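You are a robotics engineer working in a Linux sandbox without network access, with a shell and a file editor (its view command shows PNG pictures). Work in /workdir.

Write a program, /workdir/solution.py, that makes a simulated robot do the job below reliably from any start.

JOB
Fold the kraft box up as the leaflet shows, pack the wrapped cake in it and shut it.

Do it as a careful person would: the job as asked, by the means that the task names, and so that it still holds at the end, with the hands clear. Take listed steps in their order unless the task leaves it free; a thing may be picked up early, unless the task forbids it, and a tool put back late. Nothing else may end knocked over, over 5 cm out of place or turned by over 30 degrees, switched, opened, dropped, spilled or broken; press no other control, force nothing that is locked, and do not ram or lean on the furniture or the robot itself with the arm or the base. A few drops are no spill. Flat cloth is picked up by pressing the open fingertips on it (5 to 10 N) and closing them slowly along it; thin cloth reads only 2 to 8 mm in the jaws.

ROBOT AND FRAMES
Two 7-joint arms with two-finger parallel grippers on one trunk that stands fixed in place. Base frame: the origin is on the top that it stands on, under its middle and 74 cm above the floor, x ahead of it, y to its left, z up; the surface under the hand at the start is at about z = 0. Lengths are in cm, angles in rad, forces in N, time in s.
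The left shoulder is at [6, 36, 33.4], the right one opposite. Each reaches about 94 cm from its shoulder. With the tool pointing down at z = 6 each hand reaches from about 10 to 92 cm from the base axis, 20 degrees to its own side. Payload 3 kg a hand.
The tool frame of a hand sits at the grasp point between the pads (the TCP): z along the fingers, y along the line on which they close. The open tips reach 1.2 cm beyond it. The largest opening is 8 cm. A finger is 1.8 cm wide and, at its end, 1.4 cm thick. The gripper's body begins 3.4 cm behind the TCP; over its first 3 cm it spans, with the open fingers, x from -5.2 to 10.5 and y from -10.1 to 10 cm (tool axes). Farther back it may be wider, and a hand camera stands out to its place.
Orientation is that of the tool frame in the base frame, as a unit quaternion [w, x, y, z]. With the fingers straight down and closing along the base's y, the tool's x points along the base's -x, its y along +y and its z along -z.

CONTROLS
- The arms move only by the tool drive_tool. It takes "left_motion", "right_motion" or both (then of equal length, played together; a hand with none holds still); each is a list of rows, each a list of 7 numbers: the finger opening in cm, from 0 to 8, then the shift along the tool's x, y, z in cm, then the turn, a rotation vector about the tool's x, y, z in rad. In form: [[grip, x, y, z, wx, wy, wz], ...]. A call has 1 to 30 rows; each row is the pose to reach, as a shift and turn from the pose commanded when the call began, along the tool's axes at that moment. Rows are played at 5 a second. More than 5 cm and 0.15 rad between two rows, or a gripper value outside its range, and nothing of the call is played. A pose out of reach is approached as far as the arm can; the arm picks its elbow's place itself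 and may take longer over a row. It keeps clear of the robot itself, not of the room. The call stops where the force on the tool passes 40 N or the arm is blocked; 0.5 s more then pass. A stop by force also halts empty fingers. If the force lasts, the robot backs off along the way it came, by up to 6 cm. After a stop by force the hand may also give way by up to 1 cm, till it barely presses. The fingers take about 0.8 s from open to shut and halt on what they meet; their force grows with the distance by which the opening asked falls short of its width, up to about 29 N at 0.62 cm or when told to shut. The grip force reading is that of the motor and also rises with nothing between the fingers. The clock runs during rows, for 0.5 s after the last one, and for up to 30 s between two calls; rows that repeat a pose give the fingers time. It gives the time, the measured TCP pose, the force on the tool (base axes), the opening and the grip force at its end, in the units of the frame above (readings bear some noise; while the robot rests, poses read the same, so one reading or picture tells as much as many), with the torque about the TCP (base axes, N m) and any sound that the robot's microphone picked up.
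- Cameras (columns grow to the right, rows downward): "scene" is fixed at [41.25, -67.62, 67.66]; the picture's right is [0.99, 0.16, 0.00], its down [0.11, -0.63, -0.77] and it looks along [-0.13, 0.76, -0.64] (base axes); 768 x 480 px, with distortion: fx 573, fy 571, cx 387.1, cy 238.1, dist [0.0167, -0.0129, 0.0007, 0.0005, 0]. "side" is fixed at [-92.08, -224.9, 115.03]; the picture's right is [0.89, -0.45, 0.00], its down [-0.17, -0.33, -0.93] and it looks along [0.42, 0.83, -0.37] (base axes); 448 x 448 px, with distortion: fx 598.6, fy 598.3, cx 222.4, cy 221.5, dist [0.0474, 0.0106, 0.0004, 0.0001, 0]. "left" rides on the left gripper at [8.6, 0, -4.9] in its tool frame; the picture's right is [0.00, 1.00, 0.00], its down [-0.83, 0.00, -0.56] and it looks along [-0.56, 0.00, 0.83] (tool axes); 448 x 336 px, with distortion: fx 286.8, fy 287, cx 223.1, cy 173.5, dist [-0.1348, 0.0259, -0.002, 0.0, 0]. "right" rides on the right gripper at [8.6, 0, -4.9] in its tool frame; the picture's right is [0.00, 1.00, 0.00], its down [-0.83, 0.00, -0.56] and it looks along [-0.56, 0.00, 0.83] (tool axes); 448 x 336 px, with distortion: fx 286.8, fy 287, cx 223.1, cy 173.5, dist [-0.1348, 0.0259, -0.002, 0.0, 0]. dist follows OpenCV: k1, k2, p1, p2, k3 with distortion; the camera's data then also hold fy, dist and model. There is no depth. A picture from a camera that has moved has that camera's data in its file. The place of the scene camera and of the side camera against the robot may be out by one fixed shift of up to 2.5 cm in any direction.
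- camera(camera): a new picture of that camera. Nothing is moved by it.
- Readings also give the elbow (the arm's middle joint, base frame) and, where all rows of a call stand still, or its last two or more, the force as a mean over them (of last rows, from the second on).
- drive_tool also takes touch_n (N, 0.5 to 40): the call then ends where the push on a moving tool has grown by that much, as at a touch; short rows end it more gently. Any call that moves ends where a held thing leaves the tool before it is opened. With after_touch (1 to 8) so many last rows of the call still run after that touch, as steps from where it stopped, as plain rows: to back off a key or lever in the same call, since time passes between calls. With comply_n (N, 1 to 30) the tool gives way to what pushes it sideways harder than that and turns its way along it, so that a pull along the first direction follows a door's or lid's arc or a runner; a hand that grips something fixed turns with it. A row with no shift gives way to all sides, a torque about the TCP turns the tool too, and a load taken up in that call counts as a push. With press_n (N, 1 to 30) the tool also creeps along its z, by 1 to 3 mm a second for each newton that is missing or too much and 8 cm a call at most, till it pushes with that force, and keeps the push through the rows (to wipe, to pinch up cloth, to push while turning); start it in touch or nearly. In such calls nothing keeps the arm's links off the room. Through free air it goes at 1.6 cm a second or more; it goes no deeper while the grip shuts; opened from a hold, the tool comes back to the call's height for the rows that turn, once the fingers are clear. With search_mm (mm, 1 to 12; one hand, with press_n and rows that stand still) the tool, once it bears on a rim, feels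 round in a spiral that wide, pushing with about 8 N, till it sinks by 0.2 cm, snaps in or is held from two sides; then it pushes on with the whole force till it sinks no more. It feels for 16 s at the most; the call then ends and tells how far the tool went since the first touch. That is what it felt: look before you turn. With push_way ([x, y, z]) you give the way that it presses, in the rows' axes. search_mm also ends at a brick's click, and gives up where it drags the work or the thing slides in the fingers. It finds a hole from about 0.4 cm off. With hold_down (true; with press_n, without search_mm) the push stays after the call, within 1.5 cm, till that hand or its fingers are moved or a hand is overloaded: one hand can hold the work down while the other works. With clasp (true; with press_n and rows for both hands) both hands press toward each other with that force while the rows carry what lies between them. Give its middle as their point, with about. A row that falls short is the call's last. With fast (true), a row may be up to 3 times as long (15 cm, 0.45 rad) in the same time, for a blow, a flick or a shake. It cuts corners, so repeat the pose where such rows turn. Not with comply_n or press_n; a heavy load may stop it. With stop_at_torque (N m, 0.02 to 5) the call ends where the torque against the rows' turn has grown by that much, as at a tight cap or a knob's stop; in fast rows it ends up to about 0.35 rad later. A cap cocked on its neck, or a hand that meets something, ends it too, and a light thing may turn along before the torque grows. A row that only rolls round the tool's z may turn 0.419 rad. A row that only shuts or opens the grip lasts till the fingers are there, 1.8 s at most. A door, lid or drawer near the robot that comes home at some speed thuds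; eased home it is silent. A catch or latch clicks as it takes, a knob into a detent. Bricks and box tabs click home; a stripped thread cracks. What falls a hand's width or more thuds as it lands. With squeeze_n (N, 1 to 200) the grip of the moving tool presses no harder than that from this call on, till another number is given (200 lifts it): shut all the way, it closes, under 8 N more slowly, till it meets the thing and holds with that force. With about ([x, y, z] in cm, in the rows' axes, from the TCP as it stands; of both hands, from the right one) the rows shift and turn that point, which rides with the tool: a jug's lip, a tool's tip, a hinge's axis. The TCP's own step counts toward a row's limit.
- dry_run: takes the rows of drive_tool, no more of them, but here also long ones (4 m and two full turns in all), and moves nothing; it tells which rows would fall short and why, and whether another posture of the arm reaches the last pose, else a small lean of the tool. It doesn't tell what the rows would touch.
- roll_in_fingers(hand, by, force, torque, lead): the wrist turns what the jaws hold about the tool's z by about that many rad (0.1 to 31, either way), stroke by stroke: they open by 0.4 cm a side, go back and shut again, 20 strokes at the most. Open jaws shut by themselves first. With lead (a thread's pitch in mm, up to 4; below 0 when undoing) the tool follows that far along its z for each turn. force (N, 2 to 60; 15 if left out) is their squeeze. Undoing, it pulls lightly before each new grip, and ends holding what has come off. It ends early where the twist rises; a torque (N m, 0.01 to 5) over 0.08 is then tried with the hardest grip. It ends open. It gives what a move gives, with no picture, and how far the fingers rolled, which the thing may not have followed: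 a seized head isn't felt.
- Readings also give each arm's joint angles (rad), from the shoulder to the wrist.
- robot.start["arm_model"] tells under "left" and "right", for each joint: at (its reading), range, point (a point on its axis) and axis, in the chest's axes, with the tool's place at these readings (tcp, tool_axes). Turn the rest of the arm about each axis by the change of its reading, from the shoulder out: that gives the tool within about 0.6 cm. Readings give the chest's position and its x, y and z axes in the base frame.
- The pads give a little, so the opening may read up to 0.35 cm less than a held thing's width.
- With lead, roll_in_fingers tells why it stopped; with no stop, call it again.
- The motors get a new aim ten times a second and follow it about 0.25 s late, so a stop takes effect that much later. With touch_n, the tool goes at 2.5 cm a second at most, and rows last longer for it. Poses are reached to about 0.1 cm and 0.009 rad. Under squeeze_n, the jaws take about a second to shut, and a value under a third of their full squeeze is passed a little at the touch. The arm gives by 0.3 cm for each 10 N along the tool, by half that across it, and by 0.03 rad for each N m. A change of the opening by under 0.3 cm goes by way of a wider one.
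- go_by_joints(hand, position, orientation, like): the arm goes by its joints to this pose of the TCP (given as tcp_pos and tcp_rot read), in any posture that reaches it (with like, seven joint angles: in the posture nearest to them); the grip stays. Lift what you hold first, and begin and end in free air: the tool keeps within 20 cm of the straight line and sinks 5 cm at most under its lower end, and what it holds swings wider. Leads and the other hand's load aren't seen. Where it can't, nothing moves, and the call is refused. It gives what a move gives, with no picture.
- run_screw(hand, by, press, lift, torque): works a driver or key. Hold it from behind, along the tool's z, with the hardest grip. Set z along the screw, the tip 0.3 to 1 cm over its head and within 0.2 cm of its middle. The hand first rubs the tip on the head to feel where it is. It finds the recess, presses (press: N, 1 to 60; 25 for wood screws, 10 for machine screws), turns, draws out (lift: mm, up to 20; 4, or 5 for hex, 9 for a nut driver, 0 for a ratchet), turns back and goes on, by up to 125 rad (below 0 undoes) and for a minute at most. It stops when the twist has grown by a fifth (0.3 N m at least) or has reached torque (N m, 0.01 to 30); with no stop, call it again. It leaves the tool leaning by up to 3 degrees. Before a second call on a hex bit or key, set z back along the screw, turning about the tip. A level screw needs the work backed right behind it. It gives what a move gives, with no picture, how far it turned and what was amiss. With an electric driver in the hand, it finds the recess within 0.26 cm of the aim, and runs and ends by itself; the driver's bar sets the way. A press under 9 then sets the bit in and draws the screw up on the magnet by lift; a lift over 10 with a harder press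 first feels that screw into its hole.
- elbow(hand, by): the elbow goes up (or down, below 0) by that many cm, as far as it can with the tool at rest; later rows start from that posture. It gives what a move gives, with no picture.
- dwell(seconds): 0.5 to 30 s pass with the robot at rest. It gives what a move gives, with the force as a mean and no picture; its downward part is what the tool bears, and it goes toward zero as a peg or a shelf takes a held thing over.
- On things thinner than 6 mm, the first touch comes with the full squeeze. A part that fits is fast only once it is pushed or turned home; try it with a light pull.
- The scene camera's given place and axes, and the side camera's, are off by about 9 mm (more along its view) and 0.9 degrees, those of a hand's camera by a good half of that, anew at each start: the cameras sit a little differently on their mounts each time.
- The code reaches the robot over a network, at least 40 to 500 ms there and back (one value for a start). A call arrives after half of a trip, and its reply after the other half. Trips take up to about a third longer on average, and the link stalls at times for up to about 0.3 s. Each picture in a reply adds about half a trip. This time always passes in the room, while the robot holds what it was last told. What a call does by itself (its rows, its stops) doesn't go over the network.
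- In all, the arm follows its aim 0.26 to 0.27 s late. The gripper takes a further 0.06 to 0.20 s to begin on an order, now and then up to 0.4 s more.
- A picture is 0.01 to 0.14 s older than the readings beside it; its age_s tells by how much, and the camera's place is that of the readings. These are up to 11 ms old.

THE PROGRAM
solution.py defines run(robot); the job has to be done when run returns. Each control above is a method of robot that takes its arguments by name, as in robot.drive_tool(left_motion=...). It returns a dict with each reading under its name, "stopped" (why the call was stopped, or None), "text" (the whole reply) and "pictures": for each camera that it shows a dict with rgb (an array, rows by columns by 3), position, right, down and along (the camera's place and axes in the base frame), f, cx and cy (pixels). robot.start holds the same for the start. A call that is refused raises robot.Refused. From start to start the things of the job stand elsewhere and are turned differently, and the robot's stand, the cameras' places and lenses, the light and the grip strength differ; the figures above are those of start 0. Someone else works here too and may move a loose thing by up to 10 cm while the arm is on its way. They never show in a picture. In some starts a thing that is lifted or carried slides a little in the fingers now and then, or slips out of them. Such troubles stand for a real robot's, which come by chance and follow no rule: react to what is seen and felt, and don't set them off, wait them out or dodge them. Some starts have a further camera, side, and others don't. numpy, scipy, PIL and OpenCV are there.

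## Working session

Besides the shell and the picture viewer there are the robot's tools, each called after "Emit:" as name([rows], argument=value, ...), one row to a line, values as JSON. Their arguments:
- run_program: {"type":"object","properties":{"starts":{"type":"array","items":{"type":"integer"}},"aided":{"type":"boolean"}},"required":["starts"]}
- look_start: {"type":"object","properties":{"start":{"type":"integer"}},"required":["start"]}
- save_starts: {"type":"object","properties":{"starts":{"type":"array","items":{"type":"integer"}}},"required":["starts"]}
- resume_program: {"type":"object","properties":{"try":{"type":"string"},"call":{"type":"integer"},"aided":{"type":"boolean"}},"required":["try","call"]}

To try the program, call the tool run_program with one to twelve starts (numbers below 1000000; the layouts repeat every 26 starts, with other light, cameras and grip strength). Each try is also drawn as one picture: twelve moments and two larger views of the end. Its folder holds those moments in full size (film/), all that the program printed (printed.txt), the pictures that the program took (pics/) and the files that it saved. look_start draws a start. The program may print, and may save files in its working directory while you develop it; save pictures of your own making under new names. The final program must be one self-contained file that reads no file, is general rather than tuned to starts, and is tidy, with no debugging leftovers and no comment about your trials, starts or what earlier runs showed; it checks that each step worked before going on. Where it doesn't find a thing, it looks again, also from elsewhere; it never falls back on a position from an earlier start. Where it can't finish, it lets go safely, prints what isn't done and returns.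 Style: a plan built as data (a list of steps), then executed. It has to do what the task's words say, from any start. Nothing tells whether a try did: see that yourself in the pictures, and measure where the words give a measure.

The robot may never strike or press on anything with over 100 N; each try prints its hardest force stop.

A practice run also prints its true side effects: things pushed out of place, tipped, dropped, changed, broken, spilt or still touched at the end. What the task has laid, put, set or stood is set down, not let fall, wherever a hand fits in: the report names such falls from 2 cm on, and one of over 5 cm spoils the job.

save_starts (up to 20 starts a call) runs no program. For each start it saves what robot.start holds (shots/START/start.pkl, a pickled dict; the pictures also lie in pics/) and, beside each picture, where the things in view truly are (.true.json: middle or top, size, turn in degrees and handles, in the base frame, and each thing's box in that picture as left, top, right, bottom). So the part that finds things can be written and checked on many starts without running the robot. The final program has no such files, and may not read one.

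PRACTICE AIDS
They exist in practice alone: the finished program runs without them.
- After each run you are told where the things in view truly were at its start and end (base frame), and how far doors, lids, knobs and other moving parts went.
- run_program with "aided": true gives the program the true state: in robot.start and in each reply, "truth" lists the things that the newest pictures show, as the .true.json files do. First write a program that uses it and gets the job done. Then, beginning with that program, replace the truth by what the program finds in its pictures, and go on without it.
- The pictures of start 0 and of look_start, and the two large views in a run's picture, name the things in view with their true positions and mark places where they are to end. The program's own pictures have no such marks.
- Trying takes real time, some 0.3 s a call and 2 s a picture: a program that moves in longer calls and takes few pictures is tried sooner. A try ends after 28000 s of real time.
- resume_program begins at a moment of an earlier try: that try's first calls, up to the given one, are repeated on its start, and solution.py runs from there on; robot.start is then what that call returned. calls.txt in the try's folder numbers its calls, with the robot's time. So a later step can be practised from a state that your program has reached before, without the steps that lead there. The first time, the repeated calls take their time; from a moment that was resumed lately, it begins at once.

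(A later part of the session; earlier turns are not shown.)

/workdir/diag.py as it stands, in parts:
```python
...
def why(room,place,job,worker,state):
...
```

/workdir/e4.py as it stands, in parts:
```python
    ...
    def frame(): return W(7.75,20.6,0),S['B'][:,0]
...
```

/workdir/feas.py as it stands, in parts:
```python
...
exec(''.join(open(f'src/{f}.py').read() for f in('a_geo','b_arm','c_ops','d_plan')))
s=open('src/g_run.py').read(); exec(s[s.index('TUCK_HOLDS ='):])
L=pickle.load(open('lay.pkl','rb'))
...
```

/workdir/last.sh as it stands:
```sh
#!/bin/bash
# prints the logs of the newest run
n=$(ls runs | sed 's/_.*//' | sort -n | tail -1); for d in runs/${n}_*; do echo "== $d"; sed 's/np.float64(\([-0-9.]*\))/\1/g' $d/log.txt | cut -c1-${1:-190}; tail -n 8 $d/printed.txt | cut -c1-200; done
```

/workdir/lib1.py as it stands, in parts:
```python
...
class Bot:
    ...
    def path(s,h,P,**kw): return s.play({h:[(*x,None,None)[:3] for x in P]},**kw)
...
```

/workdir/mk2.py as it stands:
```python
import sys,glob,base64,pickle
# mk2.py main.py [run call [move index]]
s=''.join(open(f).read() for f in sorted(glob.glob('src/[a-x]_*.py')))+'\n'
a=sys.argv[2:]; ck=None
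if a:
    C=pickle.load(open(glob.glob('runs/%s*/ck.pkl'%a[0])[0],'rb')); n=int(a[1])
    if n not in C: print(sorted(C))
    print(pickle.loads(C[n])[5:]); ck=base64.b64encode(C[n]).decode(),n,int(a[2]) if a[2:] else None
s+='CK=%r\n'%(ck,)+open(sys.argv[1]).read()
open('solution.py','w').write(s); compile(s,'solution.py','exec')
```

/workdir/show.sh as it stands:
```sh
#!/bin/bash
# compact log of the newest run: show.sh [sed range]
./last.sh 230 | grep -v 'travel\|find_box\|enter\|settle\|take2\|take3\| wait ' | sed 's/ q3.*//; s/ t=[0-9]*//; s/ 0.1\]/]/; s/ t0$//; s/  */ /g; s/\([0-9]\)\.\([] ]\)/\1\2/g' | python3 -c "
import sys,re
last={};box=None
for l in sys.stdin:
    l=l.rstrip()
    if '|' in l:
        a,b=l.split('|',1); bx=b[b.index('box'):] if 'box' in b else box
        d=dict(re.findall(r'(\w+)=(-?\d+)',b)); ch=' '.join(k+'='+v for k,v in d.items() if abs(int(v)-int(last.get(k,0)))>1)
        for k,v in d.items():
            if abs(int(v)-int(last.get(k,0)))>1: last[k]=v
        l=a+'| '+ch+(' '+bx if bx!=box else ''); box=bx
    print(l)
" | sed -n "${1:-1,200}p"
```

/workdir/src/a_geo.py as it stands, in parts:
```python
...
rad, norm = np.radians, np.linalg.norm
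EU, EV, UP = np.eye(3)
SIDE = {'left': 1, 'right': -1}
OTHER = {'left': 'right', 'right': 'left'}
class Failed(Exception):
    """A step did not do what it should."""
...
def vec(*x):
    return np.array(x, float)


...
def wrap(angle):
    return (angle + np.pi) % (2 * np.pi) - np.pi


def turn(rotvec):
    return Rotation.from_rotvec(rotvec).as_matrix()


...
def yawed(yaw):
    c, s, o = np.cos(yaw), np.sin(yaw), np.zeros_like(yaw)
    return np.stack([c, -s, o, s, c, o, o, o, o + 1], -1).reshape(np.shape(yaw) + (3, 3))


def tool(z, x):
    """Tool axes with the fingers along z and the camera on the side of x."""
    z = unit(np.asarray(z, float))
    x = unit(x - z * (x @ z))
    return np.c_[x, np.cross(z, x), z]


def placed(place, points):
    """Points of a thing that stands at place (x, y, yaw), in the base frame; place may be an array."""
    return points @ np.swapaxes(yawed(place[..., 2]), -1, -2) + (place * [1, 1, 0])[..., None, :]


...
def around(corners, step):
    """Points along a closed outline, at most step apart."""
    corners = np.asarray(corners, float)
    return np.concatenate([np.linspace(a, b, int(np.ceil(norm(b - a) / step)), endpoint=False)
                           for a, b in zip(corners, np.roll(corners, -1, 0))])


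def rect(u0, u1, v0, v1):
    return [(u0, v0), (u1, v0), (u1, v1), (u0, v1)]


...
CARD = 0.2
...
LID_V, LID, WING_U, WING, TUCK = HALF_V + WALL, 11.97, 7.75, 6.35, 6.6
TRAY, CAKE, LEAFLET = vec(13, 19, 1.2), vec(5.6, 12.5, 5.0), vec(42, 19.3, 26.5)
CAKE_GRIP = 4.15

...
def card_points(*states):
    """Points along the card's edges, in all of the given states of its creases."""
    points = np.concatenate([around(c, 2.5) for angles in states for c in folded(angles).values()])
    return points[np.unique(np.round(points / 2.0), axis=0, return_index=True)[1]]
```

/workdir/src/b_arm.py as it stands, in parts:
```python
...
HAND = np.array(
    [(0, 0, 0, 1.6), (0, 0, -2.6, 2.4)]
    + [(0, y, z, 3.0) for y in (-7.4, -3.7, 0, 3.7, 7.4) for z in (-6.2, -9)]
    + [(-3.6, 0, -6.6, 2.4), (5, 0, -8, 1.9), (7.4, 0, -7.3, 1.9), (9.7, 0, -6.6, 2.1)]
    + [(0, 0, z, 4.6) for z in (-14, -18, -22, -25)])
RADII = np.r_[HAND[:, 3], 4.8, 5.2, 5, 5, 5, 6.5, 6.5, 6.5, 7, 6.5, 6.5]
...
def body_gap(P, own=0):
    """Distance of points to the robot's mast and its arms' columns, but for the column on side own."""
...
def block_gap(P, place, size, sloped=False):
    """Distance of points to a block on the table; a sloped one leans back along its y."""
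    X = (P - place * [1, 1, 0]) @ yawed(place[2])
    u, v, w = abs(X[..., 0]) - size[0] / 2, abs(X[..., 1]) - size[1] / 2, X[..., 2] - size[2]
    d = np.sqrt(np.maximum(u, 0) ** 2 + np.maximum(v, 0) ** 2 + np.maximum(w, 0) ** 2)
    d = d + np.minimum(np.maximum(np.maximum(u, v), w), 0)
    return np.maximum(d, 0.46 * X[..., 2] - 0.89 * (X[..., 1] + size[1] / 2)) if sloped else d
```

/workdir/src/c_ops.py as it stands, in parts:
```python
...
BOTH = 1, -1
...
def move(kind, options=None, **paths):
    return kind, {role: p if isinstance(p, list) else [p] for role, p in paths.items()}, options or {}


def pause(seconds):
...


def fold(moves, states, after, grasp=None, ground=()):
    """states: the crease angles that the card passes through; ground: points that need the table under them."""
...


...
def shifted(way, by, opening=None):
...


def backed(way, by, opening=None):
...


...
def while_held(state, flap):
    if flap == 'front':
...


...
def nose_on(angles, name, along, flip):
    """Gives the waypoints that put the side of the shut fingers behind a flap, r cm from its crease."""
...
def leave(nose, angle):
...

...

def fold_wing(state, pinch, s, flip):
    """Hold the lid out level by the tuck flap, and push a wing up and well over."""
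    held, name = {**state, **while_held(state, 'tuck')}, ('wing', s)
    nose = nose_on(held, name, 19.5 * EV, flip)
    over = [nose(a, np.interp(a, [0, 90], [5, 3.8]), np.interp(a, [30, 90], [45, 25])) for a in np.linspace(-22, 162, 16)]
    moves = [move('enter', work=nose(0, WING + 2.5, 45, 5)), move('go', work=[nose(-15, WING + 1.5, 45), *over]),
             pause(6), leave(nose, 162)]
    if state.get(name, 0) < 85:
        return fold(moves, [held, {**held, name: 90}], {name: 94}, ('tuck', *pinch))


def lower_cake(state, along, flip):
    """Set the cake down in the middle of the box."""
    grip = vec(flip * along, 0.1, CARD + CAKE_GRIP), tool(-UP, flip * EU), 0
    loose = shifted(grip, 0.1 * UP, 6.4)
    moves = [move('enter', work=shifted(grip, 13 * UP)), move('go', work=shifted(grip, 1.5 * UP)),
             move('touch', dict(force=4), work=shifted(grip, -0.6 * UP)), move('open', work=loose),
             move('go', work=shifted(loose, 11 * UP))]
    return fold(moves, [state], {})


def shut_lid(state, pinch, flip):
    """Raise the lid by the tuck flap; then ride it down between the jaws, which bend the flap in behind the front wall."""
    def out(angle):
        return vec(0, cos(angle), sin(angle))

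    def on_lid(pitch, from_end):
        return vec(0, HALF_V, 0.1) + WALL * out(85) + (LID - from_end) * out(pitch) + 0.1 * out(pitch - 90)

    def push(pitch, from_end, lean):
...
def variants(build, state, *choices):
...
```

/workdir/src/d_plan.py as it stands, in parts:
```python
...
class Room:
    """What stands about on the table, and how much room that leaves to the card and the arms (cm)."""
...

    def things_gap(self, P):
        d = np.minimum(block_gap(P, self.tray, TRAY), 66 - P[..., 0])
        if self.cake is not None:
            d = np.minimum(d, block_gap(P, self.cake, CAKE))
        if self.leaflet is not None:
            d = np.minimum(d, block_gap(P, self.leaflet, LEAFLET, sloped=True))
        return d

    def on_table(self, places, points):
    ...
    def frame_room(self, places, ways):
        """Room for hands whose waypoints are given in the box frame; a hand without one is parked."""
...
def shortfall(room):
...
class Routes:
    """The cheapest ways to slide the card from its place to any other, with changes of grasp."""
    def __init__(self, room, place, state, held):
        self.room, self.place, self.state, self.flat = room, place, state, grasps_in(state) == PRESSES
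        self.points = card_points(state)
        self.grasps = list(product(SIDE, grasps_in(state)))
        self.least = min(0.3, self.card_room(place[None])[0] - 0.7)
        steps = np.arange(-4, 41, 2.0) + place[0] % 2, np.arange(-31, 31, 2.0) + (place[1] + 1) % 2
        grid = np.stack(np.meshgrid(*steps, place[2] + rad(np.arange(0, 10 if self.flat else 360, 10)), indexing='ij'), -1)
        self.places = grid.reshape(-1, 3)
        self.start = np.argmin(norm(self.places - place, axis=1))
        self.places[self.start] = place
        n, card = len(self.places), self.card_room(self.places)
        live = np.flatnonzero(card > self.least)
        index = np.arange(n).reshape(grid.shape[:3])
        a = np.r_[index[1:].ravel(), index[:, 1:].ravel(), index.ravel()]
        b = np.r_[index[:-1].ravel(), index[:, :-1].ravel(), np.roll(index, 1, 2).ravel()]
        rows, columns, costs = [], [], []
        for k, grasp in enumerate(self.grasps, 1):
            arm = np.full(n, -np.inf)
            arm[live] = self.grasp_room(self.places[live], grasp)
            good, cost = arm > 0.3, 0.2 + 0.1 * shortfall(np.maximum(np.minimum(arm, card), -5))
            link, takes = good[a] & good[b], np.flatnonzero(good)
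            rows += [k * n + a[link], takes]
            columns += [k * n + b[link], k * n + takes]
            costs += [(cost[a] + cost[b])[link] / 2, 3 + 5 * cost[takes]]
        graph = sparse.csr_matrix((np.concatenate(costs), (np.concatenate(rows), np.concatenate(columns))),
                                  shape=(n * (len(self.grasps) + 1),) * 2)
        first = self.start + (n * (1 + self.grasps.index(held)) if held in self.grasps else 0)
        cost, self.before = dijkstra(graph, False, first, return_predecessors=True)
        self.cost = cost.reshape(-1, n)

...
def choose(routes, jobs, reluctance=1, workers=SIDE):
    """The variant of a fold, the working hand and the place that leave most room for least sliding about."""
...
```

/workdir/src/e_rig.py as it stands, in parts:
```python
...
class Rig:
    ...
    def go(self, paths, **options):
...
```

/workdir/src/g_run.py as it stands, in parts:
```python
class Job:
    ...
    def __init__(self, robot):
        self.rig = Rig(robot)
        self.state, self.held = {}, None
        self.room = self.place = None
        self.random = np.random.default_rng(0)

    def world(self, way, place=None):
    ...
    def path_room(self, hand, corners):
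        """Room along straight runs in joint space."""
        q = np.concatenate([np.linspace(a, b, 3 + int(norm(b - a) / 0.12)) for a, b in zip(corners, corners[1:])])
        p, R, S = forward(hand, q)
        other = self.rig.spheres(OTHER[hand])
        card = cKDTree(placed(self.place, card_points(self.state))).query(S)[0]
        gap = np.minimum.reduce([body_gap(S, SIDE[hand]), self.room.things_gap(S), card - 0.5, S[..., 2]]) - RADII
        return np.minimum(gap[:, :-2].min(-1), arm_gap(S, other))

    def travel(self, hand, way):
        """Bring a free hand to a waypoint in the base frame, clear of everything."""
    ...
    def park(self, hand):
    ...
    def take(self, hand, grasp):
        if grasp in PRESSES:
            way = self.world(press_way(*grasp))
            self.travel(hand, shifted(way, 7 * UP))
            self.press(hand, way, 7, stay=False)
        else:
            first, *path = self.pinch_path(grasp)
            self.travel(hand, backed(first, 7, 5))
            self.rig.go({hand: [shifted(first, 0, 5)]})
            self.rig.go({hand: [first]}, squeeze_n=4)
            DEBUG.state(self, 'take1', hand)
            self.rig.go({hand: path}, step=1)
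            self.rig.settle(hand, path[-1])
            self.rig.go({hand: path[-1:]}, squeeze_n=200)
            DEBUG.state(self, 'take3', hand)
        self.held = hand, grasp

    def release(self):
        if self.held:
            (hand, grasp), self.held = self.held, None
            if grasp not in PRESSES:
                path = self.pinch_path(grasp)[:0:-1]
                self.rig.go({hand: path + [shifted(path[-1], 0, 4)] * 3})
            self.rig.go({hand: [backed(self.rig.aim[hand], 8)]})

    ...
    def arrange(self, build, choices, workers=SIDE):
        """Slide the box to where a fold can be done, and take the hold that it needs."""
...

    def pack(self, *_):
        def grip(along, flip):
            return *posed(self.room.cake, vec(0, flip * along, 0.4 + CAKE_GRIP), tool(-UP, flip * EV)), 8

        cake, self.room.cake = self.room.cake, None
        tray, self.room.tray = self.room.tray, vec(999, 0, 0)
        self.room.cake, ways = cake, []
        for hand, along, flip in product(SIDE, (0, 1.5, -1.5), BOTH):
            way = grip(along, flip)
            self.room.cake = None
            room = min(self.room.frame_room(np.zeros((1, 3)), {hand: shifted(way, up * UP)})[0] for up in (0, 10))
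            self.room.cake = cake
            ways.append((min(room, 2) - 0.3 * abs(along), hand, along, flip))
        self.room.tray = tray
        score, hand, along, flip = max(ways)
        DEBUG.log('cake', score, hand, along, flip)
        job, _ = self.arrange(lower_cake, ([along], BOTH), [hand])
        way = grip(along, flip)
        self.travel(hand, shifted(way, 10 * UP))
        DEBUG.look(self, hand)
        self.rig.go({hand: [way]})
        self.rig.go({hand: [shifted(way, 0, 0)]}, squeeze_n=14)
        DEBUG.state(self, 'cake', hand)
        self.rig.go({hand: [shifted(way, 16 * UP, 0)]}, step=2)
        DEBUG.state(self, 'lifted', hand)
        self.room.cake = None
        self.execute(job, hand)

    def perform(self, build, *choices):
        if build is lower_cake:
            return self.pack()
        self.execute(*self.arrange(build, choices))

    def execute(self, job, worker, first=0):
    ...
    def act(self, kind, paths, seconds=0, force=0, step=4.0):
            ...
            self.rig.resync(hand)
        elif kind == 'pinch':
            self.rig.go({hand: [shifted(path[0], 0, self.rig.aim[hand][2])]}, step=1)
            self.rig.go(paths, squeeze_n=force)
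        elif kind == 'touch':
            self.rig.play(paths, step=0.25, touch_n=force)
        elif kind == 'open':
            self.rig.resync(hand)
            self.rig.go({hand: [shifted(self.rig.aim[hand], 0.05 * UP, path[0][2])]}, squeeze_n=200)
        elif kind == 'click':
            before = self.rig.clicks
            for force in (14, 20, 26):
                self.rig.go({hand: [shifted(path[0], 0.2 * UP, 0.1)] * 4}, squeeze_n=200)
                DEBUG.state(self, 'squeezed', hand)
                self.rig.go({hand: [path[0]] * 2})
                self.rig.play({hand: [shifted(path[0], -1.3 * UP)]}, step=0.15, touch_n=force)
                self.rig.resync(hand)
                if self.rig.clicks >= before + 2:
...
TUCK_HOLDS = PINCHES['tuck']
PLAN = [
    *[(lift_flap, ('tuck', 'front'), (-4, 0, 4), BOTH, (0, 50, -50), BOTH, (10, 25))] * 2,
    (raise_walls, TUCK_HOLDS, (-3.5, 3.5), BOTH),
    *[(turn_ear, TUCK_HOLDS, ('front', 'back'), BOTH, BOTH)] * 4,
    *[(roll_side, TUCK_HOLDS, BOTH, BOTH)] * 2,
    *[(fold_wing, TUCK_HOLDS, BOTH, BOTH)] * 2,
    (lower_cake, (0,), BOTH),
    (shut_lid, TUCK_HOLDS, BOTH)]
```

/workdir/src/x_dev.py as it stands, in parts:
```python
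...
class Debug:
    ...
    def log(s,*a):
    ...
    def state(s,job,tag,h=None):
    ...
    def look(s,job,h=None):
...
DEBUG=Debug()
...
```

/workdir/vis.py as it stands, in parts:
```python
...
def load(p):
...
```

```bash
cd /workdir && python3 - <<'EOF'
import re
def sub(f,a,b):
    s=open(f).read(); assert s.count(a)==1,(f,a,s.count(a)); open(f,'w').write(s.replace(a,b))
def between(f,a,b,new):
    s=open(f).read(); i=s.index(a); j=s.index(b,i); open(f,'w').write(s[:i]+new+s[j:])
between('src/c_ops.py','def fold_wing','def shut_lid','''def fold_wing(state, pinch, s, flip):
    """Hold the lid out level by the tuck flap, and push a wing up and over until it lies on the lid."""
    held, name = {**state, **while_held(state, 'tuck')}, ('wing', s)
    nose = nose_on(held, name, 17.3 * EV, flip)
    over = [nose(a, np.interp(a, [0, 90], [4.2, 3.8]), np.interp(a, [30, 90], [45, 25])) for a in np.linspace(-22, 150, 15)]
    moves = [move('enter', work=nose(0, WING + 2, 45, 5)), move('go', work=[nose(-15, WING + 1, 45), *over]),
             move('touch', dict(force=4), work=nose(180, 3.9, 25)), pause(4), leave(nose, 162)]
    if state.get(name, 0) < 85:
        return fold(moves, [held, {**held, name: 90}], {name: 97}, ('tuck', *pinch))


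def cake_grip(along, flip, lean=0, askew=0):
    """The jaws across the cake, in the cake's frame."""
    return vec(0, along, CAKE_GRIP), yawed(rad(askew)) @ tool(-UP, flip * EV) @ turn(rad(lean) * EV), 8


def lower_cake(state, flip):
    """Set the cake down in the middle of the box."""
    grip = vec(0, 0.1, CARD + CAKE_GRIP), tool(-UP, flip * EU), 0
    moves = [move('enter', work=shifted(grip, 11 * UP)), move('go', work=shifted(grip, 1.2 * UP)),
             move('touch', dict(force=4), work=shifted(grip, -0.6 * UP)), move('open', work=shifted(grip, 0, 6.6)),
             move('go', work=shifted(grip, 11 * UP, 6.6))]
    return fold(moves, [state], {'cake': 1})


''')
sub('src/a_geo.py','CAKE_GRIP = 4.15','CAKE_GRIP, TRAY_FLOOR = 4.15, 0.4')
sub('src/d_plan.py','''            link, takes = good[a] & good[b], np.flatnonzero(good)
''','''            link, takes = good[a] & good[b] & (grasp[1][0] == 'front' or 'cake' not in state), np.flatnonzero(good)
''')
sub('src/d_plan.py','''    def things_gap(self, P):
        d = np.minimum(block_gap(P, self.tray, TRAY), 66 - P[..., 0])
        if self.cake is not None:
''','''    def without_cake(self):
        return Room(self.tray, None, self.leaflet, self.edges)

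    def things_gap(self, P):
        d = np.minimum(block_gap(P, self.tray, TRAY), 66 - P[..., 0])
        if self.cake is not None:
''')
s=open('src/d_plan.py').read()
s+='''

def cake_room(room, card, hand, places, grip):
    """Room for a hand that has a grip on the cake, at each of the cake's places."""
    way = cake_grip(*grip)
    spare = np.minimum(*(room.frame_room(places, {hand: w}) for w in (way, backed(way, 5))))
    body = way[0] + HAND[2:, :3] @ way[1].T
    near = (card.query(placed(places, body))[0] - HAND[2:, 3]).min(-1)
    return np.minimum(spare, np.minimum(near, (body[:, 2] - HAND[2:, 3]).min() + 0.5))


def best_grip(room, card, place, hands, slanted):
    """The grip that picks the cake up with most room; a slanted one will do only to shift it."""
    grips = product((0, 2, -2, 3.5, -3.5), BOTH, range(-36, 37, 9), (0, 20, -20)) if slanted else product([0], BOTH, [0], [0])
    options = []
    for hand, grip in product(hands, list(grips)):
        spare = cake_room(room, card, hand, place[None], grip)[0]
        options.append((6 * shortfall(spare) + grip[0] ** 2 / 3 + abs(grip[2]) / 20 + abs(grip[3]) / 8, spare, hand, grip))
    return min(options)[1:]


def resting_place(room, card, place, first, grip, second):
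    """A free place where one hand can set the cake down from a slanted grip and a hand can take it upright."""
    steps = np.arange(-24, 25, 2.0), np.arange(-30, 31, 2.0), rad(np.arange(-90, 91, 15))
    shifts = np.stack(np.meshgrid(*steps), -1).reshape(-1, 3)
    rim = np.pad(around(rect(-4.2, 4.2, -6.3, 6.3), 3), ((0, 0), (0, 1)), constant_values=1)
    places = place + shifts
    P = placed(places, rim)
    free = np.minimum.reduce([room.things_gap(P), body_gap(P), card.query(P)[0] - 1.5]).min(-1)
    free = np.minimum(free, room.on_table(places, rim))
    places, shifts, free = places[free > 1], shifts[free > 1], free[free > 1]
    upright = np.maximum(*(cake_room(room, card, second, places, (0, flip)) for flip in BOTH))
    spare = np.minimum.reduce([free, upright - 1, cake_room(room, card, first, places, grip)])
    if spare.max(initial=-1) < 0:
        raise Failed('there is no free place to take a new grip on the cake')
    return places[np.argmin(6 * shortfall(spare) + 0.1 * norm(shifts * [1, 1, 8], axis=1))]
'''
open('src/d_plan.py','w').write(s)
between('src/g_run.py','    def pack(self','    def perform','''    def card(self):
        return cKDTree(placed(self.place, card_points(self.state)))

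    def cake_way(self, grip, place):
        """The waypoint of a grip on the cake, which stands on its tray or on the table."""
        on_tray = block_gap(place * [1, 1, 0], self.room.tray, TRAY) < 0
        return shifted(self.world(cake_grip(*grip), place), on_tray * TRAY_FLOOR * UP)

    def pick_cake(self, hand, grip):
        way = self.cake_way(grip, self.room.cake)
        self.park(OTHER[hand])
        self.travel(hand, backed(way, 7))
        DEBUG.look(self, hand)
        self.rig.go({hand: [way]})
        self.rig.go({hand: [shifted(way, 0, 0)]}, squeeze_n=14)
        DEBUG.state(self, 'cake', hand)
        self.rig.go({hand: [shifted(way, 3 * UP, 0)]}, step=1)
        DEBUG.state(self, 'lifted', hand)
        self.room, self.carrying = self.room.without_cake(), True

    def shift_cake(self, second):
        """Bring the cake to where a hand can take it upright."""
        room, card = self.room.without_cake(), self.card()
        spare, hand, grip = best_grip(room, card, self.room.cake, SIDE, True)
        place = resting_place(room, card, self.room.cake, hand, grip, second)
        DEBUG.log('shift cake', spare, hand, grip, place * [1, 1, 57.3])
        self.pick_cake(hand, grip)
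        way = shifted(self.cake_way(grip, place), 0, 0)
        self.travel(hand, shifted(way, 3.5 * UP))
        self.act('touch', {hand: [shifted(way, 1 * UP), shifted(way, -0.8 * UP)]}, force=4)
        self.act('open', {hand: [shifted(way, 0, 8)]})
        self.rig.go({hand: [backed(self.rig.aim[hand], 7)]})
        self.room.cake = place
        DEBUG.state(self, 'shifted', hand)

    def pack(self, build, choices):
        def upright(hand):
            return best_grip(self.room.without_cake(), self.card(), self.room.cake, [hand], False)

        job, hand = self.arrange(build, choices, [hand for hand in SIDE if upright(hand)[0] > 1] or SIDE)
        if upright(hand)[0] < 1:
            self.shift_cake(hand)
        self.pick_cake(*upright(hand)[1:])
        self.execute(job, hand)

''')
sub('src/g_run.py','return self.pack()','return self.pack(build, choices)')
sub('src/g_run.py',"self.state, self.held = {}, None\n","self.state, self.held, self.carrying = {}, None, False\n")
sub('src/g_run.py','''        card = cKDTree(placed(self.place, card_points(self.state))).query(S)[0]
        gap = np.minimum.reduce([body_gap(S, SIDE[hand]), self.room.things_gap(S), card - 0.5, S[..., 2]]) - RADII
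''','''        if self.carrying:
            S[:, :2] = (p + (CAKE_GRIP - 2) * R[..., 2])[:, None] + vec(4.5, -4.5)[:, None] * R[:, None, :, 0]
        gap = np.minimum.reduce([body_gap(S, SIDE[hand]), self.room.things_gap(S), self.card().query(S)[0] - 0.5, S[..., 2]]) - RADII
        gap[:, :2] -= self.carrying * (3.3 - RADII[:2])
''')
sub('src/g_run.py','''path[0][2])]}, squeeze_n=200)
        elif kind == 'click\'''','''path[0][2])]}, squeeze_n=200)
            self.carrying = False
        elif kind == 'click\'''')
sub('src/g_run.py','''    *[(fold_wing, TUCK_HOLDS, BOTH, BOTH)] * 2,
    (lower_cake, (0,), BOTH),
''','''    (lower_cake, BOTH),
    *[(fold_wing, TUCK_HOLDS, BOTH, BOTH)] * 2,
''')
sub('src/g_run.py','''            self.travel(hand, backed(first, 7, 5))
            self.rig.go({hand: [shifted(first, 0, 5)]})
''','''            wide = 3 if grasp[0] == 'front' and 'cake' in self.state else 5
            self.travel(hand, backed(first, 7, wide))
            self.rig.go({hand: [shifted(first, 0, wide)]})
''')
sub('src/g_run.py',"[shifted(path[-1], 0, 4)] * 3})","[shifted(path[-1], 0, 2 if 'cake' in self.state else 4)] * 3})")
EOF
python3 mk2.py t_a.py 055 229 && tail -30 runs/055_start13/log.txt | cut -c1-200 | head -5; grep -n "CK\|==" runs/055_start13/log.txt | cut -c1-200
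```

```text
(9, None)
CK 240 step 10
== fold_wing right ((-1, 25, 1), 1, 1) spare 3.2 [(('left', ('tuck', 1, 25, -1)), array([  22.,   18., -164.])), (('left', ('tuck', -1, 25, 1)), array([ 22.,  18., -74.]))]
   travel right stops 0 score 2.7
242 slid   l [ 4.5 20.5 12.6] F [0. 1. 0.] g=0.20 | B=86 F=85 lbe=90 lw=77 lo=90 lt=87 L=-94 rfe=90 ri=92 rw=-16 ro=90 rt=87 T=77 box [17.1, 17.2, 2.4] -158.0 t14 t=558 q3 0.72 -0.01 gap 15.0 real 15.
   find_box [  17.4   17.5 -154. ] [  21.6   18.2 -164. ]
9:CK 229 step 9
10:== fold_wing right ((1, 25, -1), -1, 1) spare 2.3 [(('left', ('tuck', 1, 25, -1)), array([  22.,   18., -174.]))]
13:== fold_wing right ((1, 25, -1), -1, 1) spare 2.3 [(('left', ('tuck', 1, 25, -1)), array([  22.,   18., -174.]))]
21:CK 240 step 10
22:== fold_wing right ((-1, 25, 1), 1, 1) spare 3.2 [(('left', ('tuck', 1, 25, -1)), array([  22.,   18., -164.])), (('left', ('tuck', -1, 25, 1)), array([ 22.,  18., -74.]))]
30:== fold_wing right ((-1, 25, 1), 1, 1) spare 3.2 [(('left', ('tuck', -1, 25, 1)), array([ 22.,  18., -74.]))]
38:CK 260 step 11
40:== lower_cake left (1.5, 1) spare 2.3 [(('left', ('tuck', -1, 25, 1)), array([ 22.,  -6., -74.]))]
44:== lower_cake left (1.5, 1) spare 1.9 []
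```

```bash
cd /workdir && cat > feas2.py <<'EOF'
# feas2.py run call : offline chain from a checkpoint
from diag import *
import glob
place,state,held,aim,rd,first,mid=pickle.loads(pickle.load(open(glob.glob('runs/%s*/ck.pkl'%sys.argv[1])[0],'rb'))[int(sys.argv[2])]); room=Room.__new__(Room); room.__dict__.update(rd)
print(place*[1,1,57.3],state,held)
for b,*ch in PLAN[first:]:
    t=time.time(); r=Routes(room,place,state,held); jobs=variants(b,state,*ch); name=b.__name__
    try: job,w,legs,place,spare=choose(r,jobs)
    except Failed: print(name,'NONE'); job=jobs[0]; state={**state,**job['after']}; held=None; continue
    print('%-10s %-5s %s spare %.1f'%(name,w,np.r_[place[:2],np.degrees(wrap(place[2]))].round(),spare),job['choice'],[(g[0][0],g[1],len(p)) for g,p in legs],'%.0fs'%(time.time()-t),why(room,place,job,w,state),flush=True)
    state={**state,**job['after']}; held=(OTHER[w],job['grasp']) if job['grasp'] else None
EOF
OMP_NUM_THREADS=1 python3 feas2.py 055 229
```

```text
[35.65       20.23       16.00117858] {'tuck': 66, 'front': 85, 'back': 85, 'lid': -85, ('front ear', 1): 90, ('front ear', -1): 90, ('back ear', -1): 90, ('wing', -1): -19, ('back ear', 1): 90, ('outer', 1): 90, ('top', 1): 90, ('inner', 1): 90, ('outer', -1): 90, ('top', -1): 90, ('inner', -1): 90} ('left', ('tuck', 1, 25, -1))
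lower_cake left  [36. 20. 16.] spare 3.1 (1,) [('l', ('tuck', 1, 25, -1), 1)] 4s {'work q4': 3.1, 'card/body': 3.7}
fold_wing  right [42. 16. 36.] spare 2.5 ((1, 25, 1), -1, -1) [('r', ('front', 0, 0, -1), 8), ('l', ('tuck', 1, 25, 1), 1)] 7s {'arms': 2.5, 'work swing': 2.7, 'hold q4': 2.8, 'work body3': 3.1}
fold_wing  left  [40. 10. 56.] spare 2.3 ((-1, 25, 1), 1, 1) [('l', ('tuck', 1, 25, 1), 1), ('r', ('front', 0, 0, -1), 7), ('r', ('tuck', -1, 25, 1), 1)] 5s {'hold body18': 2.3, 'arms': 2.5, 'hold swing': 2.7}
shut_lid   left  [40. 10. 86.] spare 4.9 ((0, 0, -1), -1) [('r', ('tuck', -1, 25, 1), 1), ('r', ('front', 0, 0, -1), 7), ('r', ('tuck', 0, 0, -1), 1)] 5s {'hold things': 4.9, 'hold body19': 5.7, 'hold body18': 5.7, 'hold swing': 6.0}
```

Emit:
resume_program(try="055_start13", call=229, aided=true)

```text
start 13: the simulator could not run this start; take another
```

```bash
cd /workdir && ./show.sh
```

```text
== runs/055_start13
220 resume l [ 4.3 18.6 16.6] F [2 1 1] g=0.20 | B=86 F=85 lbe=90 lw=-18 lo=90 L=-64 rfe=90 ri=92 rw=-17 ro=90 rt=87 T=54 box [35.9, 19.7,] 16.0
221 squeezed r [-8.3 0.1 4.6] F [-2 -0 -1] g=0.61 | L=-66 box [35.9, 19.7, 0.2] 16.0 t1
224 squeezed r [-8.3 -0 4.7] F [ 0 1 -0] g=0.61 |  box [35.9, 19.5, 0.4] 16.0 t1
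 !! heard: click, click
226 click r [-8.3 -0 4.3] F [0 1 0] g=0.64 |  box [35.9, 19.6, 0.2] 16.0
227 go r [-8.1 -0.1 13.5] F [1 0 0] g=3.05 |  box [35.9, 19.7, 0.2] 16.0
228 go l [ 4.2 20.6 12.6] F [-0 -0 0] g=0.20 | L=-78 T=65 box [35.7, 19.8, 0.6] 16.0 t4
 ALL B=86 F=85 lbe=90 lw=-18 lo=90 lt=87 L=-78 rfe=90 ri=92 rw=-17 ro=90 rt=87 T=65
CK 229 step 9
== fold_wing right ((1, 25, -1), -1, 1) spare 2.3 [(('left', ('tuck', 1, 25, -1)), array([ 22., 18., -174]))]
232 slid l [ 4.5 20.4 12.6] F [ 0 0 -1] g=0.20 | lt=87 L=-83 rbe=90 box [21.5, 18.3,] -174.0
== fold_wing right ((1, 25, -1), -1, 1) spare 2.3 [(('left', ('tuck', 1, 25, -1)), array([ 22., 18., -174]))]
232 slid l [ 4.5 20.4 12.6] F [ 0 0 -1] g=0.20 | 
237 go r [-5.4 12.8 9.6] F [-1 0 2] g=0.00 | lw=133 L=-93 T=78 box [17.0, 18.2, 2.5] -168.0 t14
239 go r [-11.6 12.3 19.4] F [-0 -0 -0] g=0.00 | lw=77 box [17.1, 18.2, 2.5] -168.0 t14
 ALL B=86 F=85 lbe=90 lw=77 lo=90 lt=87 L=-93 rbe=90 rfe=90 ri=92 rw=-16 ro=90 rt=87 T=78
CK 240 step 10
== fold_wing right ((-1, 25, 1), 1, 1) spare 3.2 [(('left', ('tuck', 1, 25, -1)), array([ 22., 18., -164])), (('left', ('tuck', -1, 25, 1)), array([ 22., 18., -74]))]
242 slid l [ 4.5 20.5 12.6] F [0 1 0] g=0.20 |  box [17.1, 17.2, 2.4] -158.0 t14
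248 take1 l [-4.4 21.5 11.6] F [-0 -0 -0] g=0.21 | L=-86 T=64 box [17.6, 17.2, 0.3] -154.0 t1
254 slid l [-4.3 20.5 12.7] F [ 1 -0 -0] g=0.20 | L=-83 box [21.7, 18.0,] -74.0
== fold_wing right ((-1, 25, 1), 1, 1) spare 3.2 [(('left', ('tuck', -1, 25, 1)), array([ 22., 18., -74]))]
254 slid l [-4.3 20.5 12.7] F [ 1 -0 -0] g=0.20 | 
257 go r [ 5.5 12.8 9.6] F [ 0 -0 2] g=0.00 | lfe=90 li=92 L=-88 rw=154 T=71 box [20.8, 20.1, 1.2] -77.0 t6
259 go r [11.5 12.4 19.2] F [ 0 -1 0] g=0.00 | rw=90 box [20.8, 20.0, 1.1] -77.0 t6
 ALL B=86 F=85 lbe=90 lfe=90 li=92 lw=77 lo=90 lt=87 L=-88 rbe=90 rfe=90 ri=92 rw=90 ro=90 rt=87 T=71
CK 260 step 11
cake -11.818985657983992 left 1.5 1
== lower_cake left (1.5, 1) spare 2.3 [(('left', ('tuck', -1, 25, 1)), array([ 22., -6., -74]))]
262 slid l [-4.2 20.6 12.6] F [ 0 -1 0] g=0.20 |  box [21.0, -4.0, 1.0] -77.0 t6
== lower_cake left (1.5, 1) spare 1.9 []
 jump refused it found no way there; nothing moved
 !! left hand out of reach, approached as far as the arm can: row 8 (row 8: the arm would meet the other arm; short by 1.1 cm and 0.017 rad)
FAILED a hand was stopped on its way
 ALL B=85 F=85 lbe=90 lfe=90 li=92 lw=77 lo=90 lt=87 L=-87 rbe=90 rfe=90 ri=92 rw=90 ro=90 rt=87 T=56
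```

```bash
cd /workdir && ls -la runs | tail -5; ls -la runs/055_start13 | head -20; tail -5 runs/055_start13/calls.txt | cut -c1-200; sed -n 225,232p runs/055_start13/calls.txt | cut -c1-160
```

```text
drwxr-xr-x  4 agent agent 4096 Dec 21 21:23 051_start13
drwxr-xr-x  3 agent agent 4096 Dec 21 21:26 052_start13
drwxr-xr-x  4 agent agent 4096 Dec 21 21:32 053_start2
drwxr-xr-x  4 agent agent 4096 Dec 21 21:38 054_start13
drwxr-xr-x  4 agent agent 4096 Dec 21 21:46 055_start13
total 1596
drwxr-xr-x  4 agent agent    4096 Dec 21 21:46 .
drwxr-xr-x 67 agent agent    4096 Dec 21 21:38 ..
-rw-r--r--  1 agent agent    5931 Jan  1  1970 calls.txt
-rw-r--r--  1 agent agent   36608 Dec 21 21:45 ck.pkl
drwxr-xr-x  2 agent agent    4096 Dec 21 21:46 film
-rw-r--r--  1 agent agent 1481402 Jan  1  1970 film.png
-rw-r--r--  1 agent agent    6471 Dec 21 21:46 log.txt
-rw-r--r--  1 agent agent   23238 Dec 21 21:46 motions.pkl
drwxr-xr-x  2 agent agent    4096 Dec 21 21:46 pics
-rw-r--r--  1 agent agent       0 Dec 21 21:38 printed.txt
-rw-r--r--  1 agent agent   57030 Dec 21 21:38 solution.py
264 621.5 s drive_tool
265 629.3 s go_by_joints
266 636.1 s drive_tool
267 639.1 s drive_tool
268 639.1 s camera
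225 495.5 s drive_tool
226 497.8 s drive_tool
227 499.5 s drive_tool
228 500.5 s drive_tool
229 500.5 s camera
230 511.9 s go_by_joints
231 518.5 s drive_tool
232 520.6 s drive_tool
```

Emit:
resume_program(try="055_start13", call=229, aided=true)

```text
start 13: the program ran to its end; ended at 762 s after 119 calls; force stops 1, the hardest at 40 N; side effects: kraft lid is still touched; kraft flap is still touched; picture: runs/057_start13/film.png
truly, at the start (base frame, cm): kraft box middle [13.1, -14.9, 0.1], turned -96.0 degrees; wrapped cake middle [20.2, -59.1, 2.7], turned -130.0 degrees; kraft box inside top [13.5, -14.9, 0.2], turned -96.0 degrees; box leaflet middle [57.1, -17.8, 13.3], turned -106.0 degrees; kraft box tuck flap middle [41.5, -17.7, 0.1], turned to -0.0 degrees (shut 90.0, open 0.0); kraft box left lid wing middle [33.4, -6.4, 0.1], turned to 0.0 degrees (shut 90.0, open 0.0); kraft box lid middle [32.3, -16.8, 0.1], turned to -0.0 degrees (shut 90.0, open 0.0); red t-shirt middle [9.0, -89.3, 1.1]; kraft box right lid wing middle [31.3, -27.2, 0.1], turned to 0.0 degrees (shut 90.0, open 0.0); kraft box left back ear middle [23.7, -4.8, 0.1], turned to 0.0 degrees (shut 90.0, open 0.0); kraft box back wall middle [22.7, -15.8, 0.1], turned to -0.0 degrees (shut 90.0, open 0.0); cake tray middle [20.2, -59.1, 0.6], turned -130.0 degrees; yellow t-shirt middle [30.0, -89.3, 1.1]; kraft box right back ear middle [21.4, -26.8, 0.1], turned to 0.0 degrees (shut 90.0, open 0.0)
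truly, at the end (base frame, cm): kraft box middle [50.5, 4.4, 0.1], turned 72.0 degrees; wrapped cake middle [50.1, 4.3, 2.5], turned -19.0 degrees; kraft box inside top [50.1, 4.5, 0.2], turned 72.0 degrees; kraft box tuck flap middle [38.5, 8.4, 17.3], turned to 96.7 degrees (shut 90.0, open 0.0); kraft box lid middle [40.5, 7.7, 11.2], turned to -50.7 degrees (shut 90.0, open 0.0); kraft box right lid wing middle [43.2, 17.8, 10.6], turned to -16.6 degrees (shut 90.0, open 0.0); kraft box left lid wing middle [36.7, -1.9, 10.6], turned to -18.5 degrees (shut 90.0, open 0.0); kraft box back wall middle [44.8, 6.3, 3.7], turned to 91.1 degrees (shut 90.0, open 0.0); kraft box right wall top middle [53.2, 12.4, 7.3], turned to 79.5 degrees (shut 90.0, open 0.0); kraft box left wall top middle [47.9, -3.5, 7.3], turned to 88.0 degrees (shut 90.0, open 0.0); kraft box right back ear middle [50.0, 13.4, 3.5], turned to 89.6 degrees (shut 90.0, open 0.0); kraft box left back ear middle [44.8, -2.5, 3.5], turned to 89.6 degrees (shut 90.0, open 0.0); kraft box right inner wall middle [53.1, 12.1, 3.8], turned to 99.8 degrees (shut 90.0, open 0.0); kraft box left inner wall middle [48.0, -3.3, 3.8], turned to 91.4 degrees (shut 90.0, open 0.0); kraft box right outer wall middle [53.2, 12.6, 3.7], turned to 89.7 degrees (shut 90.0, open 0.0); kraft box left outer wall middle [47.8, -3.7, 3.7], turned to 89.6 degrees (shut 90.0, open 0.0)
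truly, parts that move: kraft box tuck flap turns from 90 (shut) to 0 (open) degrees: -0 at the start, -0 to 109.3 on the way, 96.7 at the end; kraft box left lid wing turns from 90 (shut) to 0 (open) degrees: 0 at the start, -40.5 to 0.2 on the way, -18.5 at the end; kraft box lid turns from 90 (shut) to 0 (open) degrees: -0 at the start, -138.7 to 6.6 on the way, -50.7 at the end; kraft box right lid wing turns from 90 (shut) to 0 (open) degrees: 0 at the start, -36.5 to 0.6 on the way, -16.6 at the end; kraft box left back ear turns from 90 (shut) to 0 (open) degrees: 0 at the start, -5.4 to 140.3 on the way, 89.6 at the end; kraft box back wall turns from 90 (shut) to 0 (open) degrees: -0 at the start, -0.1 to 142.2 on the way, 91.1 at the end; kraft box right back ear turns from 90 (shut) to 0 (open) degrees: 0 at the start, -5.4 to 140.3 on the way, 89.6 at the end; kraft box left outer wall turns from 90 (shut) to 0 (open) degrees: -0 at the start, -1.1 to 90.4 on the way, 89.6 at the end
```

```bash
cd /workdir && ./show.sh
```

```text
== runs/057_start13
229 resume l [ 4.3 20.6 12.6] F [0 0 0] g=0.20 | B=85 F=84 lbe=90 lfe=90 li=91 lw=-18 lo=90 lt=88 L=-78 ri=100 rw=-17 ro=90 rt=80 T=65 box [35.8, 19.8, 0.5] 16.0 t3
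CK 229 step 9
== lower_cake left (1,) spare 3.1 [(('left', ('tuck', 1, 25, -1)), array([36., 20., 16]))]
229 slid l [ 4.3 20.6 12.6] F [0 0 0] g=0.20 | 
shift cake 1.35 right (0, -1, 18, 0) [ 36.2 -29.1 -40.00294646]
238 cake r [-36.8 -72 4.6] F [ 1 -0 0] g=5.61 | L=-82 rbe=90 T=56 box [35.8, 19.8,] 16.0
239 lifted r [-36.7 -71.9 7.7] F [-0 1 -2] g=5.61 | 
243 shifted r [-11.3 -46.3 10.8] F [ 1 0 -1] g=8.00 | 
250 cake l [-13.3 -47.6 4.3] F [0 1 0] g=5.61 | 
251 lifted l [-13.1 -47.5 7.1] F [ 1 -0 -2] g=5.61 | 
254 go l [ 0.1 -0.1 5.6] F [-1 0 -2] g=5.61 | rfe=90
255 touch l [ 0.1 -0 4.8] F [-1 0 -1] g=5.61 | 
256 open l [ 0.1 -0 4.8] F [-0 -0 0] g=6.64 | 
257 go l [-0.3 0.3 15.4] F [ 0 -0 0] g=6.64 | 
 ALL B=85 F=84 lbe=90 lfe=90 li=91 lw=-18 lo=90 lt=88 L=-82 rbe=90 rfe=90 ri=100 rw=-17 ro=90 rt=80 T=56
CK 258 step 10
== fold_wing right ((1, 25, 1), -1, -1) spare 2.5 [(('right', ('front', 0, 0, -1)), array([42., 16., 36])), (('left', ('tuck', 1, 25, 1)), array([42., 16., 36]))]
263 take1 r [-0.1 -6.7 5.1] F [ 0 -0 0] g=0.17 |  box [35.8, 19.7,] 16.0
268 slid r [-0.1 -6.1 5.2] F [1 0 0] g=0.18 | F=90 box [41.8, 15.8,] 36.0
275 take1 l [ 4.3 21.4 12.1] F [-0 0 0] g=0.19 | T=60 box [41.6, 15.9,] 36.0
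280 slid l [ 4.3 20.6 12.7] F [ 1 -0 -0] g=0.19 | T=65 box [41.8, 15.6,] 36.0
== fold_wing right ((1, 25, 1), -1, -1) spare 2.5 [(('left', ('tuck', 1, 25, 1)), array([42., 16., 36]))]
280 slid l [ 4.3 20.6 12.7] F [ 1 -0 -0] g=0.19 | 
284 go r [-5.8 10.5 10.4] F [-0 0 0] g=0.00 | 
285 touch r [-5.4 10.6 9.1] F [-1 -1 0] g=0.00 | 
287 go r [-11.8 10 19.1] F [-0 0 0] g=0.00 | 
 ALL B=84 F=85 lbe=90 lfe=90 li=91 lw=-19 lo=90 lt=88 L=-81 rbe=90 rfe=90 ri=100 rw=-16 ro=90 rt=80 T=65
CK 288 step 11
== fold_wing left ((-1, 25, 1), 1, 1) spare 2.4 [(('left', ('tuck', 1, 25, 1)), array([42., 16., 36])), (('right', ('front', 0, 0, -1)), array([40., 10., 56])), (('right', ('tuck', -1, 25, 1)), array([40., 10., 56]))]
288 slid l [ 4.3 20.6 12.6] F [1 1 0] g=0.19 | 
295 take1 r [ 0 -6.4 5.2] F [ 0 -1 0] g=0.20 | F=85 L=-80 box [41.7, 15.7,] 36.0
299 slid r [ 0.1 -6.1 5.2] F [0 1 0] g=0.16 | F=90 box [39.8, 9.8,] 56.0
306 take1 r [-4.3 21.3 12.6] F [ 1 -1 -0] g=0.19 | T=58 box [39.7, 9.6,] 56.0
311 slid r [-4.3 20.7 12.6] F [0 0 1] g=0.16 | L=-82 T=65 box [39.9, 9.5,] 56.0
== fold_wing left ((-1, 25, 1), 1, 1) spare 2.4 [(('right', ('tuck', -1, 25, 1)), array([40., 10., 56]))]
311 slid r [-4.3 20.7 12.6] F [0 0 1] g=0.16 | 
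315 go l [ 5.9 10.6 10.2] F [0 0 2] g=0.02 |  box [39.7, 9.0, 0.2] 55.0 t1
316 touch l [ 5.5 10.5 9 ] F [1 0 1] g=0.02 |  box [39.7, 9.0, 0.2] 55.0
318 go l [11.6 10.2 19.2] F [ 0 -1 0] g=0.02 |  box [39.7, 9.0,] 55.0
 ALL B=84 F=86 lbe=90 lfe=90 li=91 lw=-19 lo=90 lt=88 L=-82 rbe=90 rfe=90 ri=100 rw=-17 ro=90 rt=80 T=65
CK 319 step 12
== shut_lid left ((0, 0, -1), -1) spare 3.6 [(('right', ('tuck', -1, 25, 1)), array([40., 10., 56])), (('right', ('front', 0, 0, -1)), array([40., 8., 76])), (('right', ('tuck', 0, 0, -1)), array([40., 8., 76]))]
319 slid r [-4.3 20.7 12.6] F [-0 -0 -1] g=0.16 | 
327 take1 r [-0.1 -6.4 5.2] F [ 0 -0 0] g=0.22 | F=86 box [39.6, 9.0,] 55.0
331 slid r [ 0 -6.2 5.2] F [0 0 3] g=0.18 | F=90 box [40.0, 7.8,] 75.0
337 take1 r [-0.1 21.3 12 ] F [ 0 0 -0] g=0.19 | T=59 box [39.8, 7.7,] 76.0
342 slid r [ 0 20.4 12.3] F [0 1 0] g=0.19 | T=65 box [40.2, 7.7,] 76.0
== shut_lid left ((0, 0, -1), -1) spare 3.7 [(('right', ('tuck', 0, 0, -1)), array([40., 8., 76]))]
342 slid r [ 0 20.4 12.3] F [0 1 0] g=0.19 | 
343 go r [ 0.1 8.1 22.4] F [-0 1 -2] g=0.18 | L=-16 T=56 box [40.1, 7.9,] 76.0
345 go r [-0 14.9 20.4] F [-0 -1 1] g=7.98 | L=-46
346 go r [ 0 0.5 20.8] F [0 3 2] g=7.98 | B=91 L=-32 box [48.8, 5.6,] 75.0
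 !! stopped in row 8 (right hand): the force on the tool passed its limit at 40 N (the readings are from after the stop); the commanded pose is now the measured one
FAILED a hand was stopped on its way
 ALL B=91 F=87 lbe=90 lfe=90 li=91 lw=-18 lo=90 lt=88 L=-50 rbe=90 rfe=90 ri=100 rw=-17 ro=90 rt=80 T=96
```

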